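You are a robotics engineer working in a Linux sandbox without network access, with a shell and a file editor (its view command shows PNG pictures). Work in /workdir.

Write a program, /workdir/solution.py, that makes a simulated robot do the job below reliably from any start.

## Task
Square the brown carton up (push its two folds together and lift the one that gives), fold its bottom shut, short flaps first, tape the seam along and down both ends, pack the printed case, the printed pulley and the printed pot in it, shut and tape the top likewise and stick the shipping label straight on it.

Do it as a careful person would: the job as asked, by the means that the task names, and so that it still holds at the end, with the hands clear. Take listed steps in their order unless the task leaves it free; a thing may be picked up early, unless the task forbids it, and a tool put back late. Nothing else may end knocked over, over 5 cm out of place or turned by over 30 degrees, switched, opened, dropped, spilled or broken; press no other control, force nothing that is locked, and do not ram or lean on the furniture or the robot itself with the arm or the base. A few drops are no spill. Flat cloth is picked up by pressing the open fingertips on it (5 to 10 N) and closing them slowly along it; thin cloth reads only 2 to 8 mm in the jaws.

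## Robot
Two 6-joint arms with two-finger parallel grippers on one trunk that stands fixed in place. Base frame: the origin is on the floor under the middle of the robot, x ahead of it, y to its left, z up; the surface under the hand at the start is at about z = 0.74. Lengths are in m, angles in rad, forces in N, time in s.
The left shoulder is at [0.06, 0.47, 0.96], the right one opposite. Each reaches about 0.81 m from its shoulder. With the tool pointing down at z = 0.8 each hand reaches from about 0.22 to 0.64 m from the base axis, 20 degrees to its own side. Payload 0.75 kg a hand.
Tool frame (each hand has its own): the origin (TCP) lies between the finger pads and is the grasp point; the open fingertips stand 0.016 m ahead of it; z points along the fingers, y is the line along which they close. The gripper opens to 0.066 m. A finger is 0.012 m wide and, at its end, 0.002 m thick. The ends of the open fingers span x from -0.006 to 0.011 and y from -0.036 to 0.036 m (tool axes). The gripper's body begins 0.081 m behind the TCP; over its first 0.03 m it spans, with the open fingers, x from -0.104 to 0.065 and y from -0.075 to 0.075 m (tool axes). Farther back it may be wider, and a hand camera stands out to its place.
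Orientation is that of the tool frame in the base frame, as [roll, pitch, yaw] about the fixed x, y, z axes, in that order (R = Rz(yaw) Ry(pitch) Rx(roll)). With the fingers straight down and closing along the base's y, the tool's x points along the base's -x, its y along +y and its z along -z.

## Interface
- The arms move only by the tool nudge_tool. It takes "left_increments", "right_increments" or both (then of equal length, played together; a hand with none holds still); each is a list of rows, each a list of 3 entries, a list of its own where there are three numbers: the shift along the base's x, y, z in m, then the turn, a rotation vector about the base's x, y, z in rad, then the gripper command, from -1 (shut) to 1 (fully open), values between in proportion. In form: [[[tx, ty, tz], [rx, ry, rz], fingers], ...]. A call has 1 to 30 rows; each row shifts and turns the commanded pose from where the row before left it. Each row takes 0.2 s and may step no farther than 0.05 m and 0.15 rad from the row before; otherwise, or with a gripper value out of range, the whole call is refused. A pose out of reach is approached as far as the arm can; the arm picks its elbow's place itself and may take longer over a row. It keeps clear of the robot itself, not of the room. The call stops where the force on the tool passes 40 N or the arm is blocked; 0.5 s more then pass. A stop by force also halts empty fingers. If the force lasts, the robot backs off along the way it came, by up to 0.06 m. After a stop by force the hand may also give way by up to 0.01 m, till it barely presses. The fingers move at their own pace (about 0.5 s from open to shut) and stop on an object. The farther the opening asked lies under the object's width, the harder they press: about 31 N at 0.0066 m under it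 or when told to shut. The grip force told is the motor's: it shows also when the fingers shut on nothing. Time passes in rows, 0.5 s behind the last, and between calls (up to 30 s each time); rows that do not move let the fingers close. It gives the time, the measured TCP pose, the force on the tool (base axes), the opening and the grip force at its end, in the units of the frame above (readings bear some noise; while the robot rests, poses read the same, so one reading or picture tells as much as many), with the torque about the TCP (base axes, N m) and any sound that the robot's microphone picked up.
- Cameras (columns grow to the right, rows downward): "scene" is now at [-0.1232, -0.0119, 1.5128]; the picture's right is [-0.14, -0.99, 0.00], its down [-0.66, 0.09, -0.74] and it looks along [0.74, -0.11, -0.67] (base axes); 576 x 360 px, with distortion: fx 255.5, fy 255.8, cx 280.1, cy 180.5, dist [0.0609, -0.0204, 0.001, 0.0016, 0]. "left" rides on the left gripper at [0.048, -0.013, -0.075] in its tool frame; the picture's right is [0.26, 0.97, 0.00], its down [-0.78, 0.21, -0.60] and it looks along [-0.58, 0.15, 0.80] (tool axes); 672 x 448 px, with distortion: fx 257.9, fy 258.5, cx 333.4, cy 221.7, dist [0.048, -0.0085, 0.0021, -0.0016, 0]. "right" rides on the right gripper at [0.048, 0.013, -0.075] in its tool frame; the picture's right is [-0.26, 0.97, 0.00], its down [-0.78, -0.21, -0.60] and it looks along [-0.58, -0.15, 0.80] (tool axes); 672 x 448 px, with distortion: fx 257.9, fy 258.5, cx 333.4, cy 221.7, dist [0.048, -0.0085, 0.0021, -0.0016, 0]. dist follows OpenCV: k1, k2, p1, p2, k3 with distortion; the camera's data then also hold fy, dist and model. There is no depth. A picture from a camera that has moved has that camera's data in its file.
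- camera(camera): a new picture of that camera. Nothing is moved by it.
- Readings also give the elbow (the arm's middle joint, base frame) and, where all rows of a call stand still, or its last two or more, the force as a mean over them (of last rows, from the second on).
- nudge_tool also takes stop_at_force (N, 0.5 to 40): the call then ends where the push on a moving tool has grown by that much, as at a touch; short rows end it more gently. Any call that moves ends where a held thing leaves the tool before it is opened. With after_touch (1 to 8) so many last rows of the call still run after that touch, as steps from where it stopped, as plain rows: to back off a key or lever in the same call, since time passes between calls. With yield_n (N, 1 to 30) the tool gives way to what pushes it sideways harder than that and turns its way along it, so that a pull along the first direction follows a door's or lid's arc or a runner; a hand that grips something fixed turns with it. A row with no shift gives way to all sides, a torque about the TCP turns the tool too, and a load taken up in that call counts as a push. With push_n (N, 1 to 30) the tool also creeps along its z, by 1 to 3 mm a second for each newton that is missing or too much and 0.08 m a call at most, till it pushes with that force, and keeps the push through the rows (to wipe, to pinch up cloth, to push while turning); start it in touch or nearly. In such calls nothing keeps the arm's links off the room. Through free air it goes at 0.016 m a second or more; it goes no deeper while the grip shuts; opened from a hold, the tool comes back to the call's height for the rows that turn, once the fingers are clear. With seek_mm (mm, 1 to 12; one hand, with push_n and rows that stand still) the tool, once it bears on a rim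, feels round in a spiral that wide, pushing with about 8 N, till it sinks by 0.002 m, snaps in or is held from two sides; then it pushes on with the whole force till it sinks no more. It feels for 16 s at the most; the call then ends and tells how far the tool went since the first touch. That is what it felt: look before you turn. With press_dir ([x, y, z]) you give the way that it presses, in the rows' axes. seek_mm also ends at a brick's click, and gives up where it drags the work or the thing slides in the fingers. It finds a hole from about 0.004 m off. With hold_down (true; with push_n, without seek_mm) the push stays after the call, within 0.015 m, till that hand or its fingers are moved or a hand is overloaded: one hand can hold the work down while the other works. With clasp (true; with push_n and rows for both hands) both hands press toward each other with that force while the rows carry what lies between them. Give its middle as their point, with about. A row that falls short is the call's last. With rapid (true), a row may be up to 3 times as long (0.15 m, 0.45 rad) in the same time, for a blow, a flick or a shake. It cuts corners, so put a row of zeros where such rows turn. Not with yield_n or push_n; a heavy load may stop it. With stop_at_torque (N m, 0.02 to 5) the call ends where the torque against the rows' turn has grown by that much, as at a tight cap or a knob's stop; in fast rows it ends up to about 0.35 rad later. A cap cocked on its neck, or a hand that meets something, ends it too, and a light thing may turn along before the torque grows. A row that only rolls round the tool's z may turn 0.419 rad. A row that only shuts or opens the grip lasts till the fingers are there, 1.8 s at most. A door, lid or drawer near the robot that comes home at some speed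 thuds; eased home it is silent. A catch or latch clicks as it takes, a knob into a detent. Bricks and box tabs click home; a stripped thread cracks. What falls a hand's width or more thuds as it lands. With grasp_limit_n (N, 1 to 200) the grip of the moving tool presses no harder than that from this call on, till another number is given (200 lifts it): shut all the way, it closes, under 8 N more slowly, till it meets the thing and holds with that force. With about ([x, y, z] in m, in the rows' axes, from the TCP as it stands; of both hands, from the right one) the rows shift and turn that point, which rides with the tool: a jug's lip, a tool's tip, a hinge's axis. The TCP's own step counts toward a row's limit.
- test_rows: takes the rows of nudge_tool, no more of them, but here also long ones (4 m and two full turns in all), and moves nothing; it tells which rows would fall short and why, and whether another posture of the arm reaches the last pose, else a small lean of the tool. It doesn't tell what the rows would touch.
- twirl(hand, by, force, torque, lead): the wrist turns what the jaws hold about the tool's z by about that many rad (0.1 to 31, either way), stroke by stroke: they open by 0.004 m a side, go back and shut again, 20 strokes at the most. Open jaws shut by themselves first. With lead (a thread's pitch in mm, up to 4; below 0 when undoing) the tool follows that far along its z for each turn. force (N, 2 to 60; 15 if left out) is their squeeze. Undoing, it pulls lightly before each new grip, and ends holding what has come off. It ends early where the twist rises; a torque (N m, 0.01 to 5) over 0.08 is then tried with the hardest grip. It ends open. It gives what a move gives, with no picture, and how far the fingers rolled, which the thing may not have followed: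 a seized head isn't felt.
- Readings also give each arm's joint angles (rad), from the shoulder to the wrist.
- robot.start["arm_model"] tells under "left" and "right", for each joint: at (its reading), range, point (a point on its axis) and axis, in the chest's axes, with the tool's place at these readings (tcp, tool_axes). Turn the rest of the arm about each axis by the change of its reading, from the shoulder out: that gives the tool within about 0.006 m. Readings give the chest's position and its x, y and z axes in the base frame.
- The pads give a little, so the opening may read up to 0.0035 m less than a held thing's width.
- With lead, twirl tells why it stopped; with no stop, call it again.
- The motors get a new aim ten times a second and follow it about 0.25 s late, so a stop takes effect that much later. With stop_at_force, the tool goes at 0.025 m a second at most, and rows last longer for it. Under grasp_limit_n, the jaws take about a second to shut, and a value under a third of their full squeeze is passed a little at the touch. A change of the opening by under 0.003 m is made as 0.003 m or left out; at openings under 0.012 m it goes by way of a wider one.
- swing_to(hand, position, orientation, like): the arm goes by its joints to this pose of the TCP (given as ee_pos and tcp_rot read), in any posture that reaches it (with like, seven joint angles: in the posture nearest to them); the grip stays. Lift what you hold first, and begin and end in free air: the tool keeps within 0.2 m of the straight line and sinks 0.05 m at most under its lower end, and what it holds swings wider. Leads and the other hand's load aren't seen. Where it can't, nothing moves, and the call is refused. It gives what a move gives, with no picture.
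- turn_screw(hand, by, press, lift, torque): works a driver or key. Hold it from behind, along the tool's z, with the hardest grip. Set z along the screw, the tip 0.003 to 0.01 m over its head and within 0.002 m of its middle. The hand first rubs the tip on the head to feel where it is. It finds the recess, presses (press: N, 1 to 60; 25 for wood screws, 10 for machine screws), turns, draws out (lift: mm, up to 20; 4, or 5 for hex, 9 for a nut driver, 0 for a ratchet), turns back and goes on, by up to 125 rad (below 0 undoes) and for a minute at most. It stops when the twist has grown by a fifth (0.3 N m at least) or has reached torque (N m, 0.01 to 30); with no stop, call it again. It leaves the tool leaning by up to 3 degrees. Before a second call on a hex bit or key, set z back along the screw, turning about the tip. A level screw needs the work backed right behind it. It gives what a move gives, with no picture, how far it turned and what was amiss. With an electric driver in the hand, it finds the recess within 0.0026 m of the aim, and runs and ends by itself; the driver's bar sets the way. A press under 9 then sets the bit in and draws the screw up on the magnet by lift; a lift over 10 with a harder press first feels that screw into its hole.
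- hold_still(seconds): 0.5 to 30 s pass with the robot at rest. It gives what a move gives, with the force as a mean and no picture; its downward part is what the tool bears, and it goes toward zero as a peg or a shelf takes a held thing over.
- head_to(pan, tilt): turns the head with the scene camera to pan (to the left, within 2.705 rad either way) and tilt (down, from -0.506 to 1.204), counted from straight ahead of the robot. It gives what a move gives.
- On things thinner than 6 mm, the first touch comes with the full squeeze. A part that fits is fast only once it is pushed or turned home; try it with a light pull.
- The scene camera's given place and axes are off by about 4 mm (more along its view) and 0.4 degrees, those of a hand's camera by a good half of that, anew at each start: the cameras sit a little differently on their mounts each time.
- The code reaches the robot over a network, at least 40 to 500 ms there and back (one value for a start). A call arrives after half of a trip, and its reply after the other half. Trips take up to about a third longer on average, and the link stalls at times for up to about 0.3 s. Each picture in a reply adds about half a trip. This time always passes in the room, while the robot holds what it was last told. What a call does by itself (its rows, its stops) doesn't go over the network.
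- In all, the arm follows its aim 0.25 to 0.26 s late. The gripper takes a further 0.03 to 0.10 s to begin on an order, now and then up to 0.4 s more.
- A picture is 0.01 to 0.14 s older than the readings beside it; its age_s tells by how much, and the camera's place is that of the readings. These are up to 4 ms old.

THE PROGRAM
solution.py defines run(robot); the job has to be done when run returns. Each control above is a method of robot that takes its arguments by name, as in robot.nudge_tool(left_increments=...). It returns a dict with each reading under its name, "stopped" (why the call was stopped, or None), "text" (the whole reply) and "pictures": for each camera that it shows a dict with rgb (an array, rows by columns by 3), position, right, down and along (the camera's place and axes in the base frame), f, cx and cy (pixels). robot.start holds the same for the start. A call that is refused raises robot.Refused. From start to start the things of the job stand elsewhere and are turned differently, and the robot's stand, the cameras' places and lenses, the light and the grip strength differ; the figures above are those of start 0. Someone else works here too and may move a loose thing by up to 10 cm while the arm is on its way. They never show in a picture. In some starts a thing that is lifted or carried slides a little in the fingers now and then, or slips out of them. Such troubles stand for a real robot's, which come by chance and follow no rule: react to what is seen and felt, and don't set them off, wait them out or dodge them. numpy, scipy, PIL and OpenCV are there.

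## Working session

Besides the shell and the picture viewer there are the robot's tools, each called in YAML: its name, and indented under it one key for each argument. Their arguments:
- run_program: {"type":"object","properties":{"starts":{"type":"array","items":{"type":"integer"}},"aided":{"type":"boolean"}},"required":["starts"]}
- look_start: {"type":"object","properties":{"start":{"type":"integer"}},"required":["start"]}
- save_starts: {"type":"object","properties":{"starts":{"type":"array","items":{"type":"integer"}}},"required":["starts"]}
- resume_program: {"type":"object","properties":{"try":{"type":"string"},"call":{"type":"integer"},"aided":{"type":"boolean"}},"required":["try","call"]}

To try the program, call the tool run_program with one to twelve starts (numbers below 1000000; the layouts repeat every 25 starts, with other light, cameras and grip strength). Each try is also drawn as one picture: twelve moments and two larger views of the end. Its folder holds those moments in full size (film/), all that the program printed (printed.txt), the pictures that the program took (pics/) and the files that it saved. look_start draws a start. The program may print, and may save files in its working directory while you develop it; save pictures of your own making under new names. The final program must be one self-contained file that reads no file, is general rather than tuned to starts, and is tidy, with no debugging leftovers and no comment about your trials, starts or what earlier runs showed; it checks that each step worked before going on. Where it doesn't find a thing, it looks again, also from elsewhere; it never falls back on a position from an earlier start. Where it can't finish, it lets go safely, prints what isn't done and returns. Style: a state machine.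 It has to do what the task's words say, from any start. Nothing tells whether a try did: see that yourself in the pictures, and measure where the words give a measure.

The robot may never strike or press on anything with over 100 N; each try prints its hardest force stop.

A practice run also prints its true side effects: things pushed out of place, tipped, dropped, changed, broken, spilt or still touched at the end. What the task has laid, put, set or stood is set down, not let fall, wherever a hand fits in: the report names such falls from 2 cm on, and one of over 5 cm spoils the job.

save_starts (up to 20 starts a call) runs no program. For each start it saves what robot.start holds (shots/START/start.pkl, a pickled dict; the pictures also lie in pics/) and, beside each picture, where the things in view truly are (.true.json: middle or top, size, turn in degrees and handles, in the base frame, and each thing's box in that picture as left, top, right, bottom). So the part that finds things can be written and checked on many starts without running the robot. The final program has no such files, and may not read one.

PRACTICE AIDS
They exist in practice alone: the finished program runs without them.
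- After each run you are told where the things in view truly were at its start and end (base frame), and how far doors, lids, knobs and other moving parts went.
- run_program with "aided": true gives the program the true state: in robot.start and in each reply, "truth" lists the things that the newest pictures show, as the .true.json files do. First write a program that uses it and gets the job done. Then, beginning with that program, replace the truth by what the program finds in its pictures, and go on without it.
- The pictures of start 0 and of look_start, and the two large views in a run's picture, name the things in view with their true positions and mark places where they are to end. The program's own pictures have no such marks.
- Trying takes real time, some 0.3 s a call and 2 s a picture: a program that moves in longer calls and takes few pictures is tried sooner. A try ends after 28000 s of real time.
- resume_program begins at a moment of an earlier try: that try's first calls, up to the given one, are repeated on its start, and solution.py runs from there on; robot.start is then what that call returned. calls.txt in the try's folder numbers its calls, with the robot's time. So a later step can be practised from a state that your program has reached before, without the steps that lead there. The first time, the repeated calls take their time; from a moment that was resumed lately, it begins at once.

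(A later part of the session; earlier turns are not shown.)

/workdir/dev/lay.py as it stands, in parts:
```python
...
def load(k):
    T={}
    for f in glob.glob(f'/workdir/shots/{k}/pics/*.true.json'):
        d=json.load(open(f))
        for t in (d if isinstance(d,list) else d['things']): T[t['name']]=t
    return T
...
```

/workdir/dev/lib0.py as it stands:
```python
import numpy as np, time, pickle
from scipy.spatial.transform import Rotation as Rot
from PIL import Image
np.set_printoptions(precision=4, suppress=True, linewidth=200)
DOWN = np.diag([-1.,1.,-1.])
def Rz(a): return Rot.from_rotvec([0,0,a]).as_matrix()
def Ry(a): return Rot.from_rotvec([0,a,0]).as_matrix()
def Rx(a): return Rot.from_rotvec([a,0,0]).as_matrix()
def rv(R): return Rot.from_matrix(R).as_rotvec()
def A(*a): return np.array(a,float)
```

```bash
cd /workdir; ls; ls runs | tail -8; cat solution.py; cat dev/st.py
```

```text
dev
pics
runs
shots
solution.py
start0
033_start26
034_start26
035_start26
036_start26
037_start26
038_start26
039_start26
040_start26
exec(open('/workdir/dev/st.py').read())
def run(robot):
    b=Bot(robot,('040_start26',68))
    c,R,th=b.v['cf']; R=flat(R); u=R[:,0]; n=np.cross(Z,u); expect(b,c,R,(90,90,0,0))
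    top=c*A(1,1,0)+0.9165*Z; sg={'left':1,'right':-1}
    RT={'left':T(unit(0.8*u-0.6*n),rad(40)),'right':T(n,rad(45))}
    Q={h:[hand(top+sg[h]*(0.075-d)*n+z*Z,RT[h]) for d,z in LONG] for h in H}
    b.move(left=(b.cmd['left'][0]+0.1*n,None),right=(b.cmd['right'][0]-0.08*n,None),quiet=True)
    enter(b,g={'left':-0.9,'right':1},**{h:sh(Q[h][:1],0.05*Z+0.02*sg[h]*n)+Q[h] for h in H}); print(wr(b,'left'),wr(b,'right'))
    b.move(**{h:sh(Q[h][:1],0.01*sg[h]*n) for h in H},quiet=True); D={h:b.cmd[h][0]-b.pose(h)[0] for h in H}
    expect(b,c,R,(90,90,90,90))
    for i in (slice(0,2),slice(2,4),slice(4,6)):
        b.move(**{h:sh(Q[h][i],D[h]) for h in H},v=0.012,quiet=True); show(b)
    b.move(**{h:sh(Q[h][4:1:-1],D[h]+0.01*Z) for h in H},v=0.012,quiet=True); show(b)
    b.move(left=(b.cmd['left'][0]+0.07*Z+0.05*n-0.12*u,None),right=(b.cmd['right'][0]+0.07*Z-0.1*n,None),g={'left':1},quiet=True); b.snap('scene'); show(b)
    c,R,th=cframe(b); R=flat(R); u=R[:,0]; top=c*A(1,1,0)+0.92*Z; expect(b,c,R,(90,90,45,45))
    G=b.T['red tape gun']; a=rad(G['yaw']); d=A(np.cos(a),np.sin(a),0); p=A(*G['handles'][0])+0.035*d; p[2]=0.766; Rg=T(d,rad(28))
    Rh=T(u,rad(35)); hold=[hand(top-0.085*u+z*Z,Rh) for z in (0.10,0.06,-0.015)]
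    enter(b,left=hold,right=[(p+0.15*Z,Rg),(p,Rg)]); print(wr(b,'left'),wr(b,'right'))
    dl=bias(b,'left',hold[1]); expect(b,c,R,(90,90,90,90)); b.move(left=sh(hold[2:],dl),v=0.012); show(b,'held')
    dr=bias(b,'right',(p+0.045*Z,Rg)); b.move(right=(p+dr,Rg),v=0.012); b.move(g={'right':-1})
    b.rel('right',0.03*Z,v=0.01,quiet=True); b.rel('right',0.17*Z,v=0.02,quiet=True); b.snap('right'); gshow(b)
    t=-u; P=[gunpose(top+x*t+z*Z,t,rad(l)) for x,z,l in ((-0.17,0.0,10),(-0.15,-0.05,5),(-0.126,0.012,5),(0,0.012,20),(0.126,0.012,40),(0.126,-0.06,40))]
    print(best(b,'right',P))
    enter(b,right=P); print(wr(b,'right')); b.snap('scene','right','left'); gshow(b)
exec(open('/workdir/dev/xlib.py').read())
TIP=A(0.004,0,0.016)
def cframe(b):
    """true carton frame: centre of the tube, columns u v w; theta"""
    S={k:b.T[k] for k in b.seen if k in b.T}
    th=b.T['left wall']['now'] if 'left wall' in S else 180-b.T['back wall']['now'] if 'back wall' in S else b.T['right wall']['now'] if 'right wall' in S else 90
    e=A(np.cos(rad(th)),0,np.sin(rad(th))); P=[];Q=[];D=[];E=[]
    M={'front':(-0.075*e,0.0505,-X),'back':(0.075*e,0.0505,X),'left':(-0.11*X,0.0465,e),'right':(0.11*X,0.0465,-e)}
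    for s_,(p,hv,ax) in M.items():
        for n,sg in (('bottom',-1),('top',1)):
            t=S.get(f'{s_} {n} flap')
            if t: P.append(p+sg*hv*Y); Q.append(t['pivot']); D.append(-sg*ax); E.append(t['axis'])
    if len(P)<2: print('  !! no frame'); return b.v['cf']
    for n in ('left wall','back wall'):
        if n in S: D.append(-Y); E.append(S[n]['axis'])
    P,Q,D,E=map(np.array,(P,Q,D,E))
    R=Rot.align_vectors(np.vstack([Q-Q.mean(0),0.05*E]),np.vstack([P-P.mean(0),0.05*D]))[0].as_matrix()
    b.v['cf']=(Q.mean(0)-R@P.mean(0),R,th); return b.v['cf']
def show(b,tag=''):
    c,R,th=cframe(b)
    fl=' '.join(n[0].upper()+':'+'/'.join((f"{b.T[k]['now']:.0f}" if k in b.seen else '?') for k in [f'{s} {n} flap' for s in('left','right','front','back')]) for n in('bottom','top'))
    F=' '.join(str(np.round(b.r[h+'_ft_force']).astype(int)) for h in H if h+'_ft_force' in b.r)
    print(f" #{b.n} {tag} th={th:.0f} c={c.round(3)} u={R[:,0].round(2)} v={R[:,1].round(2)} {fl} {F}")
def hand(tip,R,pt=TIP): return (np.array(tip)-R@pt,R)
def sync(b,*hs):
    for h in hs or H: b.cmd[h]=(b.pose(h)[0],b.cmd[h][1])
    b.save()
def fork(d,t,side):
    z=d*np.sin(t)-Z*np.cos(t); return frame(z,x=side)
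def clasp_pose(c,Rc,s,psi,beta,at=(0,0),gap=0.0,half=0.034):
    """s=-1 left wall. Fingertip line at angle psi in the (v,w) plane; beta tilts about that line."""
    u,v,w=Rc.T; n=-s*u; y=np.cos(psi)*v+np.sin(psi)*w; m=np.cross(u,y)
    z=n*np.cos(beta)-m*np.sin(beta); R=frame(z,x=-m)
    lead=A(0.004-0.005*np.sign(beta)*min(1,abs(beta)/0.2),0,0.016)
    return hand(c+s*(0.1135+gap)*u+at[0]*v+at[1]*w,R,lead)
def wr(b,h): 
    q=b.q(h); return f"{h[0]}q{q.round(1)}"
FL=np.diag([-1.,-1,1])
def flip(P):
    p,R=P; return (p+R@A(0.008,0,0),R@FL)
def margin(K,Q):
    return min((Q-K.lim[:,0]).min(),(K.lim[:,1]-Q).min(),Q[:,2].min()-0.55,np.abs(Q[:,4]).min())
def dense(path):
    out=[path[0]]
    for (p,R),(p1,R1) in zip(path,path[1:]):
        a=rv(R1@R.T); n=int(max(np.linalg.norm(p1-p)/0.05,np.linalg.norm(a)/0.2))+1
        out+=[(p+(p1-p)*i/n,Rot.from_rotvec(a*i/n).as_matrix()@R) for i in range(1,n+1)]
    return out
def pick(b,h,path,verbose=True):
    K=b.K[h]; best=None; q0=b.q(h); path=dense(path)
    for q in iks(K,*path[0]):
        e,Q=track(K,path,q); m=margin(K,Q) if e<1e-3 else -1-e
        sc=min(m,0.3)*20-np.abs(q-q0)[3:].sum()*0.3-(q[4]*q0[4]<0)
        if best is None or sc>best[0]: best=(sc,q,m,Q[-1])
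    if best is None: print('  !! no IK',h,path[0][0]); return None
    if verbose or best[2]<0.1: print(f'  pick {h} m={best[2]:.2f} q={best[1].round(1)}->{best[3].round(1)}')
    return best[1]
def enter(b,g=None,quiet=True,**paths):
    W={}; Qs={}
    for h,path in paths.items():
        Qs[h]=q=pick(b,h,path,False); W[h]=b.route(h,*path[0],q)
    n=max(len(w) for w in W.values())
    for h in W: W[h]=W[h]+[W[h][-1]]*(n-len(W[h]))
    b.move(**W,g=g,quiet=quiet,check=False)
    for h in W:
        if Qs[h] is not None and np.abs(b.q(h)-Qs[h]).max()>0.25: print('  !! posture',h,b.q(h).round(2),Qs[h].round(2))
CREASE=[(-0.035,0.06),(0.0,0.055),(0.03,0.042),(0.04,0.012),(0.034,-0.03)]
def crease(c,Rc,s,e,Rt,dw=0.0,pts=CREASE):
    """inner fingertip over the short flap of side s at end e"""
    u,v,w=Rc.T; inner=A(0.004,-s*np.sign(Rt[:,1]@u)*0.034,0.016)
    return [hand(c+s*(0.11-d)*u+e*(0.0465+h)*v+dw*w,Rt,inner) for d,h in pts]
def bias(b,h,pose,n=1):
    b.move(**{h:pose},quiet=True)
    d=pose[0]-b.pose(h)[0]; b.move(**{h:(pose[0]+d,pose[1])},quiet=True); return d
def sh(P,d): return [(p+d,R) for p,R in P]

def pick(b,h,path,verbose=True):
    K=b.K[h]; best=None; q0=b.q(h); path=dense(path)
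    for q in iks(K,*path[0]):
        e,Q=track(K,path,q); m=margin(K,Q) if e<1e-3 else -1-e
        sc=min(m,0.3)*20-np.abs(q-q0)[3:].sum()*0.15-(q[4]*q0[4]<0)
        if best is None or sc>best[0]: best=(sc,q,m,Q[-1])
    if best is None: raise SystemExit(f'no IK {h} {path[0][0]}')
    if verbose or best[2]<0.1: print(f'  pick {h} m={best[2]:.2f} q={best[1].round(1)}->{best[3].round(1)}')
    return best[1]
def enter(b,g=None,quiet=True,**paths):
    W={}; Qs={}
    for h,path in paths.items():
        Qs[h]=q=pick(b,h,path,False)
        if q[4]*b.q(h)[4]<0: b.swing(h,*path[0],q); W[h]=[path[0]]
        else: W[h]=b.route(h,*path[0],q)
    n=max(len(w) for w in W.values())
    for h in W: W[h]=W[h]+[W[h][-1]]*(n-len(W[h]))
    b.move(**W,g=g,quiet=quiet,check=False)
    for h in W:
        if np.abs(b.q(h)-Qs[h]).max()>0.35: print('  !! posture',h,b.q(h).round(2),Qs[h].round(2)); raise Abort
class Abort(Exception): pass
def carry(b,c,d,a,n,F=5):
    r=rows(d,n,b.g['right'],a); ab=c-b.pose('right')[0]
    x=b.raw(left_increments=r,right_increments=r,push_n=F,clasp=True,about=[float(t) for t in ab])
    Ra=Rot.from_rotvec(a).as_matrix()
    for h in H: b.cmd[h]=(b.pose(h)[0],Ra@b.cmd[h][1])
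    b.save()
    for l in x['text'].split('\n'):
        if l and not l.startswith(('left_','right_','time_s','chest','head pan','left joints','right joints','stopped in','stops so far')): print('  >>',l)
def flat(R):
    u=unit(R[:,0]*A(1,1,0)); v=R[:,1]
    v=np.sign(v[2])*Z if abs(v[2])>0.7 else np.sign(v@np.cross(Z,u))*np.cross(Z,u)
    return np.column_stack([u,v,np.cross(u,v)])
S={'left':-1,'right':1}
def kpinch(c,Rc,s,az=rad(45),uu=0.065,depth=0.022,e=-1,ws=1,back=0.0,cam=1):
    u,v,w=Rc.T; z=-e*v*np.cos(az)-s*u*np.sin(az); x=cam*(s*u*np.cos(az)-e*v*np.sin(az))
    R=frame(z,x=x)
    return hand(c+s*uu*u+e*(0.126-depth)*v+ws*0.0768*w-back*z,R,A(0.004,0,0.008))
GRIP=A(-0.06,-0.016,0)
def gunpose(roller,t,lean,tilt=rad(41),side=0.0):
    """tool pose with the roller's centre at a point, the handle leaning ahead by lean"""
    G=rot(t,side)@gunframe(t,-Z,-lean)
    return (roller+G@(GRIP-ROLLER),G@tool_in_gun(tilt))
def best(b,h,path):
    K=b.K[h]; path=dense(path); o=[]
    for q in iks(K,*path[0]):
        e,Q=track(K,path,q)
        if e<1e-3: o.append((float(round(margin(K,Q),2)),q.round(1),Q[-1].round(1)))
    return max(o,key=lambda x:x[0]) if o else None
def lying(yaw): u=A(np.cos(yaw),np.sin(yaw),0); return np.column_stack([u,np.cross(Z,u),Z])
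def yawof(R): return np.arctan2(R[1,0],R[0,0])
def tipup(c,R,c1,yaw1,k,z):
    f=min(k,90)/90; p=c+(c1-c)*f; p[2]=z
    return p,Rz((yaw1-yawof(R))*f)@rot(R[:,0],-rad(k))@R
TIPUP=((0,0.8185),(0,0.87),(30,0.92),(60,0.92),(92,0.90),(92,0.86))
def standing(yaw,e=-1):
    """e=-1: bottom up"""
    u=A(np.cos(yaw),np.sin(yaw),0); return np.column_stack([u,e*Z,np.cross(u,e*Z)])
CR=[(-0.03,0.062),(0.0,0.06),(0.026,0.048),(0.04,0.025),(0.042,0.0),(0.035,-0.03)]
def crease2(top,u,s,out,lean,cam,pts=CR):
    """top: middle of the short hinges' plane. lean toward n=Z x u (positive) ; cam: side of the camera along n"""
    n=np.cross(Z,u); z=unit(-Z-s*u*np.tan(out)-n*np.tan(lean)); y=np.cross(z,n); R=frame(z,y=y*np.sign(np.cross(y,z)@n*cam))
    inner=A(0.004,-s*np.sign(R[:,1]@u)*0.034,0.016)
    return [hand(top+s*(0.11-d)*u+h*Z,R,inner) for d,h in pts]
def expect(b,*a,**k): pass
DRY=False
def gframe(b):
    G=b.T['red tape gun']; c=A(*G['centre']); d=A(*G['handles'][0])-c
    R0=b.pose('right')[1]@tool_in_gun(rad(41)).T
    R1=Rot.align_vectors([unit(d),0.01*R0[:,2]],[unit([-0.094,-0.016,0]),0.01*Z])[0].as_matrix()
    C=[rot(d,a)@R1 for a in rad(np.arange(-40,40,0.5))]
    k=np.argmin([abs(deg(np.arccos(R[2,2]))-G['tilt'])+0.03*abs(i*0.5-40) for i,R in enumerate(C)])
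    return c,C[k]
def gshow(b,tag=''):
    if DRY: print(' #',b.n,tag); return
    c,Rc,th=cframe(b); o=f' #{b.n} {tag}'
    if 'red tape gun' in b.seen:
        g,G=gframe(b); t=-unit(Rc[:,0]*A(1,1,0))*b.v.get('dir',1); n=np.cross(Z,t); top=c+0.054*Z
        r=g+G@ROLLER-top; p,R=b.pose('right'); gi=G.T@R[:,2]
        o+=f" roller t,n,z={(1e3*A(r@t,r@n,r[2])).round(0)} lean={deg(np.arctan2(-G[:,0]@t,-G[2,0])):.0f} side={deg(np.arcsin(G[2,2])):.0f} yaw={deg(np.arcsin(G[:,2]@t)):.0f} tilt={deg(np.arctan2(gi[0],-gi[2])):.0f} grip={(1e3*G.T@(p-g)).round(0)}"
    fl='/'.join((f"{b.T[k]['now']:.0f}" if k in b.seen else '?') for k in [f"{s} {b.v.get('end','bottom')} flap" for s in('left','right','front','back')])
    F=' '.join(str(np.round(b.r[h+'_ft_force']).astype(int)) for h in H if h+'_ft_force' in b.r)
    print(o,f'c={c.round(3)} y={deg(yawof(Rc)):.0f} {fl} {F}',[b.T[k] for k in b.seen if 'tape' in k and 'gun' not in k] or '')
    if 'red tape gun' in b.seen: return A(r@t,r@n,r[2])
LONG=[(-0.025,0.062),(0.0,0.06),(0.025,0.052),(0.043,0.035),(0.052,0.015),(0.053,-0.004)]
```

```bash
cd /workdir; cat dev/xlib.py; cat dev/kin.py; cat dev/dry.py; cat dev/geo.py
```

```text
exec(open('/workdir/dev/lib0.py').read()); exec(open('/workdir/dev/kin.py').read())
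import glob
H=('left','right'); rad=np.radians; deg=np.degrees
def unit(v): v=np.array(v,float); return v/np.linalg.norm(v)
def frame(z, x=None, y=None):
    z=unit(z)
    if x is not None:
        x=unit(np.array(x)-z*np.dot(x,z)); y=np.cross(z,x)
    else:
        y=unit(np.array(y)-z*np.dot(y,z)); x=np.cross(y,z)
    return np.column_stack([x,y,z])
def rot(ax,a): return Rot.from_rotvec(unit(ax)*a).as_matrix()
Z=A(0,0,1); X=A(1,0,0); Y=A(0,1,0)
class Bot:
    def __init__(s, robot, resume=None):
        s.robot=robot; s.r=robot.start; s.n=0; s.hist={}; s.T={}; s.v={}; s.pics={}
        if resume:
            d=pickle.load(open(f'/workdir/runs/{resume[0]}/state.pkl','rb'))
            s.n=resume[1]; s.hist={k:v for k,v in d.items() if k<=s.n}
            s.cmd,s.g,s.model,s.v,s.T=pickle.loads(d[s.n])
        else:
            s.cmd={h:s.pose(h) for h in H}; s.g={h:1 for h in H}; s.model=robot.start['arm_model']
        s.K={h:Kin(s.model[h],A(0,0,0.96)) for h in H}
        s.note(s.r, 0)
    def note(s,r,inc=1):
        s.n+=inc
        for t in r.get('truth',[]): s.T[t['name'].replace('brown carton ','')]=t
        s.seen={t['name'].replace('brown carton ','') for t in r.get('truth',[])}
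        s.save()
    def save(s):
        if 'left_joint angles' in s.r: s.v['q']={h:s.q(h) for h in H}
        s.hist[s.n]=pickle.dumps((s.cmd,s.g,s.model,s.v,s.T))
        pickle.dump(s.hist,open('state.pkl','wb'))
    def pose(s,h): return np.array(s.r[h+'_ee_pos']), Rot.from_euler('xyz', s.r[h+'_tcp_rot']).as_matrix()
    def q(s,h): return np.array(s.r[h+'_joint angles'])[Kin.IDX]
    def move(s, left=None, right=None, v=0.04, w=0.14, g=None, quiet=False, check=True, **kw):
        W={h:x for h,x in (('left',left),('right',right)) if x is not None}
        for h in W:
            if isinstance(W[h],tuple): W[h]=[W[h]]
        if g: s.g.update(g)
        for h in (g or {}):
            if h not in W: W[h]=[(None,None)]
        m=max(len(x) for x in W.values())
        cur={h:s.cmd[h] for h in W}; P={h:[] for h in W}
        for k in range(m):
            tg={}; n=1
            for h in W:
                p,R=W[h][min(k,len(W[h])-1)]
                tg[h]=(cur[h][0] if p is None else np.array(p,float), cur[h][1] if R is None else R)
                n=int(max(n,np.ceil(np.linalg.norm(tg[h][0]-cur[h][0])/v-1e-6),np.ceil(np.linalg.norm(rv(tg[h][1]@cur[h][1].T))/w-1e-6)))
            for h in W:
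                d=tg[h][0]-cur[h][0]; a=rv(tg[h][1]@cur[h][1].T)
                P[h]+=[(cur[h][0]+d*(i+1)/n, Rot.from_rotvec(a*(i+1)/n).as_matrix()@cur[h][1]) for i in range(n)]
                cur[h]=tg[h]
        for h in W:
            q=s.q(h); bad=0; el=9; wr=9
            for p,R in P[h]:
                q,e=s.K[h].ik(p,R,q); bad=max(bad,e); el=min(el,q[2]); wr=min(wr,abs(q[4]))
            if check and (bad>1e-3 or el<0.55 or wr<0.15): print('  !! IK',h,round(bad,4),'elbow',round(el,2),'wrist',round(wr,2),q.round(2))
        N=len(P[next(iter(W))])
        for i in range(0,N,30):
            rows={}
            for h in W:
                pp=[s.cmd[h]]+P[h][i:i+30]
                rows[h+'_increments']=[[[float(x) for x in b[0]-a[0]],[float(x) for x in rv(b[1]@a[1].T)],s.g[h]] for a,b in zip(pp,pp[1:])]
            s.r=r=s.robot.nudge_tool(**rows,**kw)
            for h in W:
                seg=[s.cmd[h]]+P[h][i:i+30]
                s.cmd[h]=seg[-1]
                if r['stopped']:
                    if 'measured one' in r['stopped']: s.cmd[h]=s.pose(h)
                    else: s.cmd[h]=min(seg,key=lambda x:np.linalg.norm(x[0]-s.pose(h)[0]))
            s.note(r)
            if r['stopped']: print('  STOP',r['stopped']); break
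        if not quiet:
            for h in W:
                p,R=s.pose(h)
                print(f"#{s.n} {h[0]} {p.round(3)} e{(1e3*(p-s.cmd[h][0])).round(0)} a{deg(rv(R@s.cmd[h][1].T)).round(0)} F{np.round(r[h+'_ft_force'])} w{r[h+'_gripper_width']} {r[h+'_grasp_force']}")
        for l in r['text'].split('\n'):
            if l and not l.startswith(('left_','right_','time_s','chest','head pan','left joints','right joints','stopped in','stops so far')): print('  >>',l)
        return r
    def settle(s, left=None, right=None, n=2, tol=0.002):
        W={h:x for h,x in (('left',left),('right',right)) if x is not None}
        s.move(**W)
        for _ in range(n):
            E={h:(W[h][0]-s.pose(h)[0]) for h in W}
            if max(np.linalg.norm(e) for e in E.values())<tol: break
            s.move(**{h:(s.cmd[h][0]+E[h],None) for h in W})
    def rel(s,h,d,R=None,**kw):
        return s.move(**{h:(s.cmd[h][0]+np.array(d),None if R is None else R@s.cmd[h][1])},**kw)
    def grip(s,h,g,**kw): return s.move(g={h:g},**kw)
    def wait(s,t=1):
        s.r=s.robot.hold_still(seconds=t); s.note(s.r)
    def head(s,pan,tilt):
        s.r=s.robot.head_to(pan=pan,tilt=tilt); s.note(s.r)
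    def snap(s,*cams,name=''):
        for c in cams:
            r=s.robot.camera(camera=c); s.note(r)
            p=r['pictures'][c]; f=f'{s.n:03d}{name}_{c[0]}'
            Image.fromarray(p['rgb']).save(f+'.png')
            pickle.dump(dict(pic=p,truth=r.get('truth'),r={k:v for k,v in s.r.items() if k not in('pictures','truth','text')}),open(f+'.pkl','wb'))
        return p
    def state(s):
        o=f'   #{s.n} t={s.r["time_s"]} '
        for k,t in s.T.items():
            if k not in s.seen: continue
            if 'now' in t: o+=''.join(w[0] if w!='back' else 'k' for w in k.split()).upper()+f"={t['now']:.0f} "
            elif k.startswith(('brown','red tape')) or 'tape' in k: o+=f"[{k} {t.get('centre')} y{t.get('yaw')} t{t.get('tilt')}] "
        print(o)
def variant(n):
    import os
    for k in range(100):
        try:
            os.close(os.open(f'/tmp/var_{k}',os.O_CREAT|os.O_EXCL)); return k%n
        except FileExistsError: pass
def T(d,t): return frame(d*np.sin(t)-Z*np.cos(t), x=-d*np.cos(t)-Z*np.sin(t))
def iks(K,p,R,n=12):
    out=[]; a=np.arctan2(p[1]-K.pt[0][1],p[0]-K.pt[0][0])
    for q4,q5,q6 in [(0,1,0),(0,1,2.5),(0,1,-2.5),(0,-1,0),(0,-1,2.5),(0,-1,-2.5),(1.6,1,-1.6),(-1.6,1,1.6),(1.6,-1,-1.6),(-1.6,-1,1.6),(1.6,1,1.6),(-1.6,1,-1.6),(1.6,-1,1.6),(-1.6,-1,-1.6),(2.8,1,0),(-2.8,1,0),(2.8,-1,0),(-2.8,-1,0)]:
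        q,e=K.ik(p,R,A(a,0.2,1.6,q4,q5,q6),60)
        if e<1e-4 and all(np.abs(q-o).max()>0.1 for o in out): out.append(q)
    return out
def track(K,path,q):
    worst=0; Q=[]
    for p,R in path:
        q,e=K.ik(p,R,q); worst=max(worst,e); Q.append(q)
    return worst,np.array(Q)
def _swing(s,h,p,R,like=None):
    kw={} if like is None else dict(like=[float(x) for x in np.insert(like,2,0)])
    s.r=r=s.robot.swing_to(hand=h,position=[float(x) for x in p],orientation=[float(x) for x in Rot.from_matrix(R).as_euler('xyz')],**kw)
    s.cmd[h]=(np.array(p),R); s.note(r); pm,Rm=s.pose(h)
    print(f"#{s.n} swing {h[0]} e{(1e3*(pm-p)).round(0)} a{deg(rv(Rm@R.T)).round(0)} q{s.q(h).round(2)}",r['stopped'] or '')
Bot.swing=_swing
def gunframe(t,nin,nu):
    """gun axes for travel t, inward normal nin, pitch nu"""
    gx=nin*np.cos(nu)+t*np.sin(nu); gy=nin*np.sin(nu)-t*np.cos(nu)
    return np.column_stack([gx,gy,np.cross(gx,gy)])
def tool_in_gun(tilt):
    s_,c_=np.sin(tilt),np.cos(tilt)
    return np.column_stack([A(-c_,0,-s_),A(0,1,0),A(s_,0,-c_)])
ROLLER=A(0.141,-0.050,0)
def lookpose(h,eye,target,up=Z):
    """tool pose with the target in the free upper middle of the picture (camera side down)"""
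    s_=1 if h=='left' else -1
    d=unit(np.array(target)-eye); F=frame(d,x=-np.array(up))
    dt=unit(A(-0.17,0.06*s_,1)); Ft=frame(dt,x=X)
    R=F@Ft.T
    return np.array(eye)-R@A(0.048,-0.013*s_,-0.075),R
def wristpath(K,q0,p0,p1,q1,n):
    """straight TCP line, wrist joints interpolated"""
    out=[]; q=q0.copy()
    for i in range(1,n+1):
        f=i/n; q[3:]=q0[3:]+(q1[3:]-q0[3:])*f; p=p0+(p1-p0)*f
        for _ in range(20):
            e=p-K.fk(q)[0]
            if np.linalg.norm(e)<1e-5: break
            J=K.jac(q)[:3,:3]; q[:3]+=J.T@np.linalg.solve(J@J.T+1e-4*np.eye(3),e)
            q[2]=max(q[2],0.5)
        out.append(K.fk(q))
    return out
def _route(s,h,p,R,q1=None):
    K=s.K[h]; p0,R0=s.cmd[h]; q0,_=K.ik(p0,R0,s.q(h))
    if q1 is None:
        S=[q for q in iks(K,p,R) if q[4]*q0[4]>0]
        if not S: print('  !! no IK',h); return [(p,R)]
        q1=min(S,key=lambda q:np.abs(q-q0).sum())
    n=int(max(2,np.abs(q1-q0)[3:].max()/0.12,np.linalg.norm(p-p0)/0.04))+1
    return wristpath(K,q0,p0,np.array(p),q1,n)[:-1]+[(np.array(p),R)]
Bot.route=_route
def _go(s,left=None,right=None,**kw):
    W={h:s.route(h,*x) for h,x in (('left',left),('right',right)) if x is not None}
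    return s.move(**W,**kw)
Bot.go=_go
def _raw(s,**kw):
    s.r=s.robot.nudge_tool(**kw); s.note(s.r)
    if s.r['stopped']: print('  STOP',s.r['stopped'])
    return s.r
Bot.raw=_raw
def rows(d,n,g=1,a=(0,0,0)): return [[[float(x)/n for x in d],[float(x)/n for x in a],g]]*n
class Kin:
    """Forward and inverse kinematics of one arm, from robot.start['arm_model']."""
    IDX = [0, 1, 3, 4, 5, 6]
    def __init__(s, m, chest):
        i = s.IDX
        s.q0 = np.array(m['at'])[i]; s.lim = np.array(m['range'])[i]
        s.pt = np.array(m['point'])[i] + chest; s.ax = np.array(m['axis'])[i]
        s.ax /= np.linalg.norm(s.ax, axis=1)[:, None]
        s.p0 = np.array(m['tcp']) + chest
        s.R0 = Rot.from_matrix(np.array(m['tool_axes']).T).as_matrix()
        s.K = [np.array([[0,-a[2],a[1]],[a[2],0,-a[0]],[-a[1],a[0],0]]) for a in s.ax]
        s.K2 = [k@k for k in s.K]
    def chain(s, q):
        R = np.eye(3); t = np.zeros(3); P = []; X = []
        for j in range(6):
            P.append(R@s.pt[j]+t); X.append(R@s.ax[j])
            a = q[j]-s.q0[j]
            Rj = np.eye(3)+np.sin(a)*s.K[j]+(1-np.cos(a))*s.K2[j]
            t = t+R@(s.pt[j]-Rj@s.pt[j]); R = R@Rj
        return R@s.p0+t, R@s.R0, np.array(P), np.array(X)
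    def fk(s, q): return s.chain(q)[:2]
    def jac(s, q):
        p, R, P, X = s.chain(q)
        return np.vstack([np.cross(X, p-P).T, X.T])
    def ik(s, p, R, q, n=40):
        q = np.array(q, float)
        for _ in range(n):
            pc, Rc, P, X = s.chain(q)
            e = np.r_[p-pc, 0.2*rv(R@Rc.T)]
            if np.linalg.norm(e) < 1e-5: break
            J = np.vstack([np.cross(X, pc-P).T, 0.2*X.T])
            d = J.T@np.linalg.solve(J@J.T+1e-5*np.eye(6), e)
            q = np.clip(q+d*min(1, 0.3/max(1e-9,np.abs(d).max())), s.lim[:,0], s.lim[:,1])
        return q, np.linalg.norm(e)
"""dry run of solution.py against a kinematic stand-in: python3 dev/dry.py TRY CALL"""
import sys,os,glob
os.makedirs('/tmp/dry',exist_ok=True); os.chdir('/tmp/dry')
exec(open('/workdir/solution.py').read()); exec(open('/workdir/dev/geo.py').read())
DRY=True
d=pickle.load(open(f'/workdir/runs/{sys.argv[1]}/state.pkl','rb')); n=int(sys.argv[2])
cmd,g,model,vv,TT=pickle.loads(d[n])
class Robot:
    def __init__(s):
        s.K={h:Kin(model[h],A(0,0,0.96)) for h in H}; s.g=dict(g); s.q={}
        for h in H:
            s.q[h]=vv['q'][h] if 'q' in vv else max(iks(s.K[h],*cmd[h]),key=lambda q:(q[4]>0)*5-abs(q[3]))
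        s.c=dict(cmd); s.start=s.reply(); s.world={}
    def reply(s):
        r=dict(stopped=None,text='',time_s=0)
        for h in H:
            p,R=s.K[h].fk(s.q[h]); r.update({h+'_ee_pos':p,h+'_tcp_rot':Rot.from_matrix(R).as_euler('xyz'),h+'_ft_force':0*Z,h+'_mean force':0*Z,h+'_gripper_width':0.033*(1+s.g[h]),h+'_grasp_force':0,h+'_joint angles':np.insert(s.q[h],2,0)})
        return r
    def nudge_tool(s,left_increments=None,right_increments=None,**k):
        W={h:x for h,x in zip(H,(left_increments,right_increments)) if x}; hit={}
        for i in range(len(next(iter(W.values())))):
            for h in W:
                d,a,s.g[h]=W[h][i]; s.c[h]=(s.c[h][0]+d,Rot.from_rotvec(a).as_matrix()@s.c[h][1])
                s.q[h],e=s.K[h].ik(*s.c[h],s.q[h])
                if e>1e-3: hit[h+' IK']=-e
                B=dict(s.world); o=H[h=='left']; po,Ro=s.c[o]
                B['o.rail']=(po+Ro@A(0,0,-0.103),Ro,A(0.022,0.075,0.022)); B['o.blk']=(po+Ro@A(-0.02,0,-0.115),Ro,A(0.085,0.024,0.045)); B['o.wr']=(po+Ro@A(0,0,-0.17),Ro,A(0.03,0.03,0.06))
                for nm,P in gripper(0.0165*(1+s.g[h])).items():
                    Pw=P@s.c[h][1].T+s.c[h][0]
                    for kk,bx in B.items():
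                        x=sdist(Pw,bx)
                        if x<0.012: key=f'{h[0]}.{nm}|{kk}'; hit[key]=min(hit.get(key,1),x)
        if hit: print('      near:',' '.join(f'{k}:{1e3*x:.0f}' for k,x in hit.items()))
        return s.reply()
    def swing_to(s,hand,position,orientation,like=None):
        s.c[hand]=(A(*position),Rot.from_euler('xyz',orientation).as_matrix()); s.q[hand]=s.K[hand].ik(*s.c[hand],np.delete(like,2))[0]; return s.reply()
    def hold_still(s,seconds): return s.reply()
    def head_to(s,pan,tilt): return s.reply()
Bot.snap=lambda s,*a,**k:None
def show(b,tag=''): print(' #',b.n,tag)
def cframe(b): return b.v['cf']
def expect(b,c,R,bot=(0,0,0,0),top=(0,0,0,0),skip=()):
    b.v['cf']=(c,R,90); b.robot.world={k:x for k,x in panels(c,R,bot,top).items() if k not in skip}
run(Robot())
def gridbox(x,y,z,step=0.008):
    ax=[np.linspace(a,b_,max(2,int(abs(b_-a)/step)+2)) for a,b_ in (x,y,z)]
    G=np.stack(np.meshgrid(*ax,indexing='ij'),-1); m=np.ones(G.shape[:3],bool); m[1:-1,1:-1,1:-1]=False
    return G[m]
def gripper(half):
    P={}
    for n,s in (('f+',1),('f-',-1)):
        L=[]
        for z in np.arange(0.016,-0.082,-0.006):
            f=min(1,(0.016-z)/0.076)
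            L+=[(x,s*(half+y),z) for x in np.linspace(-0.001-0.016*f,0.009+0.023*f,4) for y in (0,0.002+0.02*f)]
        L=np.array(L); P[n]=L[L[:,2]<-0.012]; P['t'+n[1]]=L[L[:,2]>=-0.012]
    P['rail']=gridbox((-0.02,0.022),(-0.075,0.075),(-0.125,-0.081))
    P['cam']=gridbox((0.03,0.065),(-0.022,0.022),(-0.09,-0.067))
    P['block']=np.vstack([gridbox((-0.104,-0.06),(-0.024,0.024),(-0.14,-0.105)),gridbox((-0.06,-0.02),(-0.015,0.015),(-0.16,-0.125))])
    P['wrist']=gridbox((-0.03,0.03),(-0.03,0.03),(-0.23,-0.125))
    return P
def panels(c,Rc,bot=(0,0,0,0),top=(0,0,0,0)):
    """square carton; flap angles left,right,front,back in degrees -> name:(centre,R,half)"""
    u,v,w=Rc.T; B={}; t=0.00175
    for i,(n,out,along,d,hl,hv) in enumerate((('L',-u,w,0.11,0.075,0.0465),('R',u,w,0.11,0.075,0.0465),('F',-w,u,0.075,0.11,0.0505),('K',w,u,0.075,0.11,0.0505))):
        B[n+'W']=(c+out*(d+t),np.column_stack([along,v,out]),A(hl,hv,t))
        for e,sg,an in (('B',-1,bot),('T',1,top)):
            a=rad(an[i]); f=sg*v*np.cos(a)-out*np.sin(a); o=out*np.cos(a)+sg*v*np.sin(a)
            B[n+e+'F']=(c+out*d+sg*hv*v+0.03775*f+t*o,np.column_stack([along,f,o]),A(hl-0.003,0.03775,t))
    B['table']=(A(0.6,0,0.69),np.eye(3),A(0.4,1,0.05)); B['plat']=(A(-0.2,0,0.633),np.eye(3),A(0.375,0.7,0.2))
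    return B
def sdist(P,box):
    c,R,h=box; q=np.abs((P-c)@R)-h
    return (np.linalg.norm(np.maximum(q,0),axis=1)+np.minimum(q.max(1),0)).min()
def clear(pose,half,B,lim=0.012,extra=None):
    p,R=pose; o=[]; G=gripper(half)
    if extra: G.update(extra)
    for n,P in G.items():
        W=P@R.T+p
        for k,bx in B.items():
            d=sdist(W,bx)
            if d<lim: o.append(f'{n}|{k}:{1e3*d:.0f}')
    return ' '.join(o)
class Fake:
    def __init__(s,k=1):
        m=pickle.load(open(f'/workdir/shots/{k}/start.pkl','rb'))['arm_model']; s.K={h:Kin(m[h],A(0,0,0.96)) for h in H}
    def q(s,h): return A(0.7,0.2,1.6,0,1.2,0.5)
```

View /workdir/start0/pics/000_scene.png

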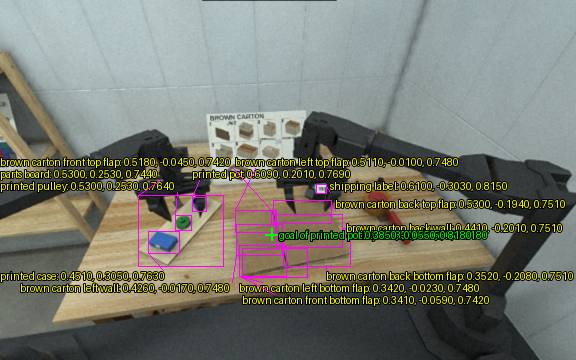

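```bash
cd /workdir; ls runs/040_start26 runs/013_start1 runs/014* runs/015* | head -100; python3 -c "
import json
d=json.load(open('shots/1/pics/000_scene.true.json'))
for t in (d if isinstance(d,list) else d.get('things',d)): print(t)
"
```

```text
runs/013_start1:
003_r.pkl
003_r.png
005_r.pkl
005_r.png
008_r.pkl
008_r.png
013_r.pkl
013_r.png
014_s.pkl
014_s.png
017_r.pkl
017_r.png
018_s.pkl
018_s.png
calls.txt
film
film.png
pics
printed.txt
solution.py
state.pkl

runs/014_start1:
019_l.pkl
019_l.png
020_s.pkl
020_s.png
023_l.pkl
023_l.png
025_l.pkl
025_l.png
026_s.pkl
026_s.png
027_r.pkl
027_r.png
calls.txt
film
film.png
pics
printed.txt
solution.py
state.pkl

runs/015_start1:
029_l.pkl
029_l.png
031_l.pkl
031_l.png
033_l.pkl
033_l.png
035_l.pkl
035_l.png
036_s.pkl
036_s.png
calls.txt
film
film.png
pics
printed.txt
solution.py
state.pkl

runs/040_start26:
055_s.pkl
055_s.png
064_s.pkl
064_s.png
068_s.pkl
068_s.png
calls.txt
film
film.png
pics
printed.txt
solution.py
state.pkl
{'name': 'brown carton', 'centre': [0.452, -0.015, 0.742], 'size': [0.22, 0.101, 0.004], 'yaw': -88.0, 'tilt': 0, 'foot_top_z': [0.74, 0.743]}
{'name': 'printed case', 'centre': [0.542, 0.395, 0.763], 'size': [0.081, 0.053, 0.028], 'yaw': -153.0, 'tilt': 0, 'foot_top_z': [0.749, 0.777], 'box': [182, 112, 200, 134]}
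{'name': 'brown carton inside', 'top': [0.407, -0.016, 0.818], 'size': [0.208, 0.138], 'yaw': -88.0}
{'name': 'printed pulley', 'centre': [0.576, 0.306, 0.764], 'size': [0.052, 0.052, 0.03], 'yaw': -159.0, 'tilt': 0, 'foot_top_z': [0.749, 0.779], 'box': [209, 113, 224, 125]}
{'name': 'printed pot', 'centre': [0.609, 0.218, 0.769], 'size': [0.054, 0.053, 0.04], 'yaw': -159.0, 'tilt': 0, 'foot_top_z': [0.749, 0.789], 'box': [233, 104, 247, 120]}
{'name': 'shipping label', 'centre': [0.654, -0.294, 0.815], 'size': [0.076, 0.114, 0.0], 'yaw': -97.0, 'tilt': 0, 'foot_top_z': [0.814, 0.816], 'box': [367, 93, 388, 115]}
{'name': 'brown carton back bottom flap', 'centre': [0.368, -0.168, 0.751], 'handles': [[0.34, -0.204, 0.751]], 'moves': 'turns', 'axis': [0.03, -1.0, 0.0], 'pivot': [0.406, -0.166, 0.751], 'now': 0.0, 'shut_open': [90.0, 0.0], 'box': [310, 163, 376, 185]}
{'name': 'brown carton back wall', 'centre': [0.457, -0.165, 0.751], 'moves': 'turns', 'axis': [-1.0, -0.03, 0.0], 'pivot': [0.461, -0.275, 0.749], 'now': 178.0, 'shut_open': [90.0, 0.0], 'box': [309, 140, 375, 166]}
{'name': 'brown carton front bottom flap', 'centre': [0.363, -0.018, 0.742], 'handles': [[0.332, 0.017, 0.742]], 'moves': 'turns', 'axis': [-0.03, 1.0, 0.0], 'pivot': [0.401, -0.016, 0.742], 'now': 0.0, 'shut_open': [90.0, 0.0], 'box': [266, 165, 330, 184]}
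{'name': 'brown carton left bottom flap', 'centre': [0.366, 0.017, 0.748], 'handles': [[0.337, -0.008, 0.749]], 'moves': 'turns', 'axis': [0.03, -1.0, 0.03], 'pivot': [0.404, 0.019, 0.748], 'now': 0.0, 'shut_open': [90.0, 0.0], 'box': [266, 161, 310, 181]}
{'name': 'brown carton left wall', 'centre': [0.451, 0.02, 0.748], 'moves': 'turns', 'axis': [-1.0, -0.03, 0.0], 'pivot': [0.453, -0.055, 0.749], 'now': 2.0, 'shut_open': [90.0, 0.0], 'box': [267, 141, 310, 162]}
{'name': 'parts board', 'centre': [0.576, 0.306, 0.744], 'size': [0.13, 0.3, 0.009], 'yaw': -159.0, 'tilt': 0, 'foot_top_z': [0.74, 0.749], 'box': [176, 102, 259, 143]}
{'name': 'brown carton back top flap', 'centre': [0.546, -0.162, 0.751], 'handles': [[0.575, -0.161, 0.751]], 'moves': 'turns', 'axis': [-0.03, 1.0, 0.0], 'pivot': [0.507, -0.163, 0.751], 'now': 0.0, 'shut_open': [90.0, 0.0], 'box': [310, 125, 369, 142]}
{'name': 'brown carton left top flap', 'centre': [0.535, 0.023, 0.748], 'handles': [[0.565, 0.024, 0.748]], 'moves': 'turns', 'axis': [-0.03, 1.0, -0.03], 'pivot': [0.497, 0.022, 0.748], 'now': 0.0, 'shut_open': [90.0, 0.0], 'box': [270, 126, 309, 142]}
{'name': 'brown carton front top flap', 'centre': [0.541, -0.012, 0.742], 'handles': [[0.57, -0.011, 0.742]], 'moves': 'turns', 'axis': [0.03, -1.0, 0.0], 'pivot': [0.502, -0.013, 0.742], 'now': 0.0, 'shut_open': [90.0, 0.0], 'box': [309, 127, 310, 141]}
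```

```bash
cd /workdir; cat dev/mont.py; OMP_NUM_THREADS=1 python3 dev/mont.py /tmp/m.png 2 1.0 0 runs/013_start1/003_r.png runs/013_start1/017_r.png runs/014_start1/019_l.png runs/014_start1/023_l.png runs/015_start1/031_l.png runs/040_start26/068_s.png
```

```text
#!/usr/bin/env python3
"""mont.py out cols scale rot files..."""
import sys
from PIL import Image, ImageDraw
out,cols,scale,rot=sys.argv[1],int(sys.argv[2]),float(sys.argv[3]),sys.argv[4]
ims=[]
for f in sys.argv[5:]:
    im=Image.open(f).convert('RGB')
    if rot=='r' or (rot=='a' and im.size==(672,448)): im=im.rotate(180)
    im=im.resize((int(im.width*scale),int(im.height*scale)),Image.LANCZOS)
    ImageDraw.Draw(im).text((3,3),f.split('/')[-1],fill=(255,255,0))
    ims.append(im)
w=max(i.width for i in ims); h=max(i.height for i in ims)
rows=(len(ims)+cols-1)//cols
W=Image.new('RGB',(w*cols,h*rows))
for k,i in enumerate(ims): W.paste(i,(w*(k%cols),h*(k//cols)))
W.save(out)
```

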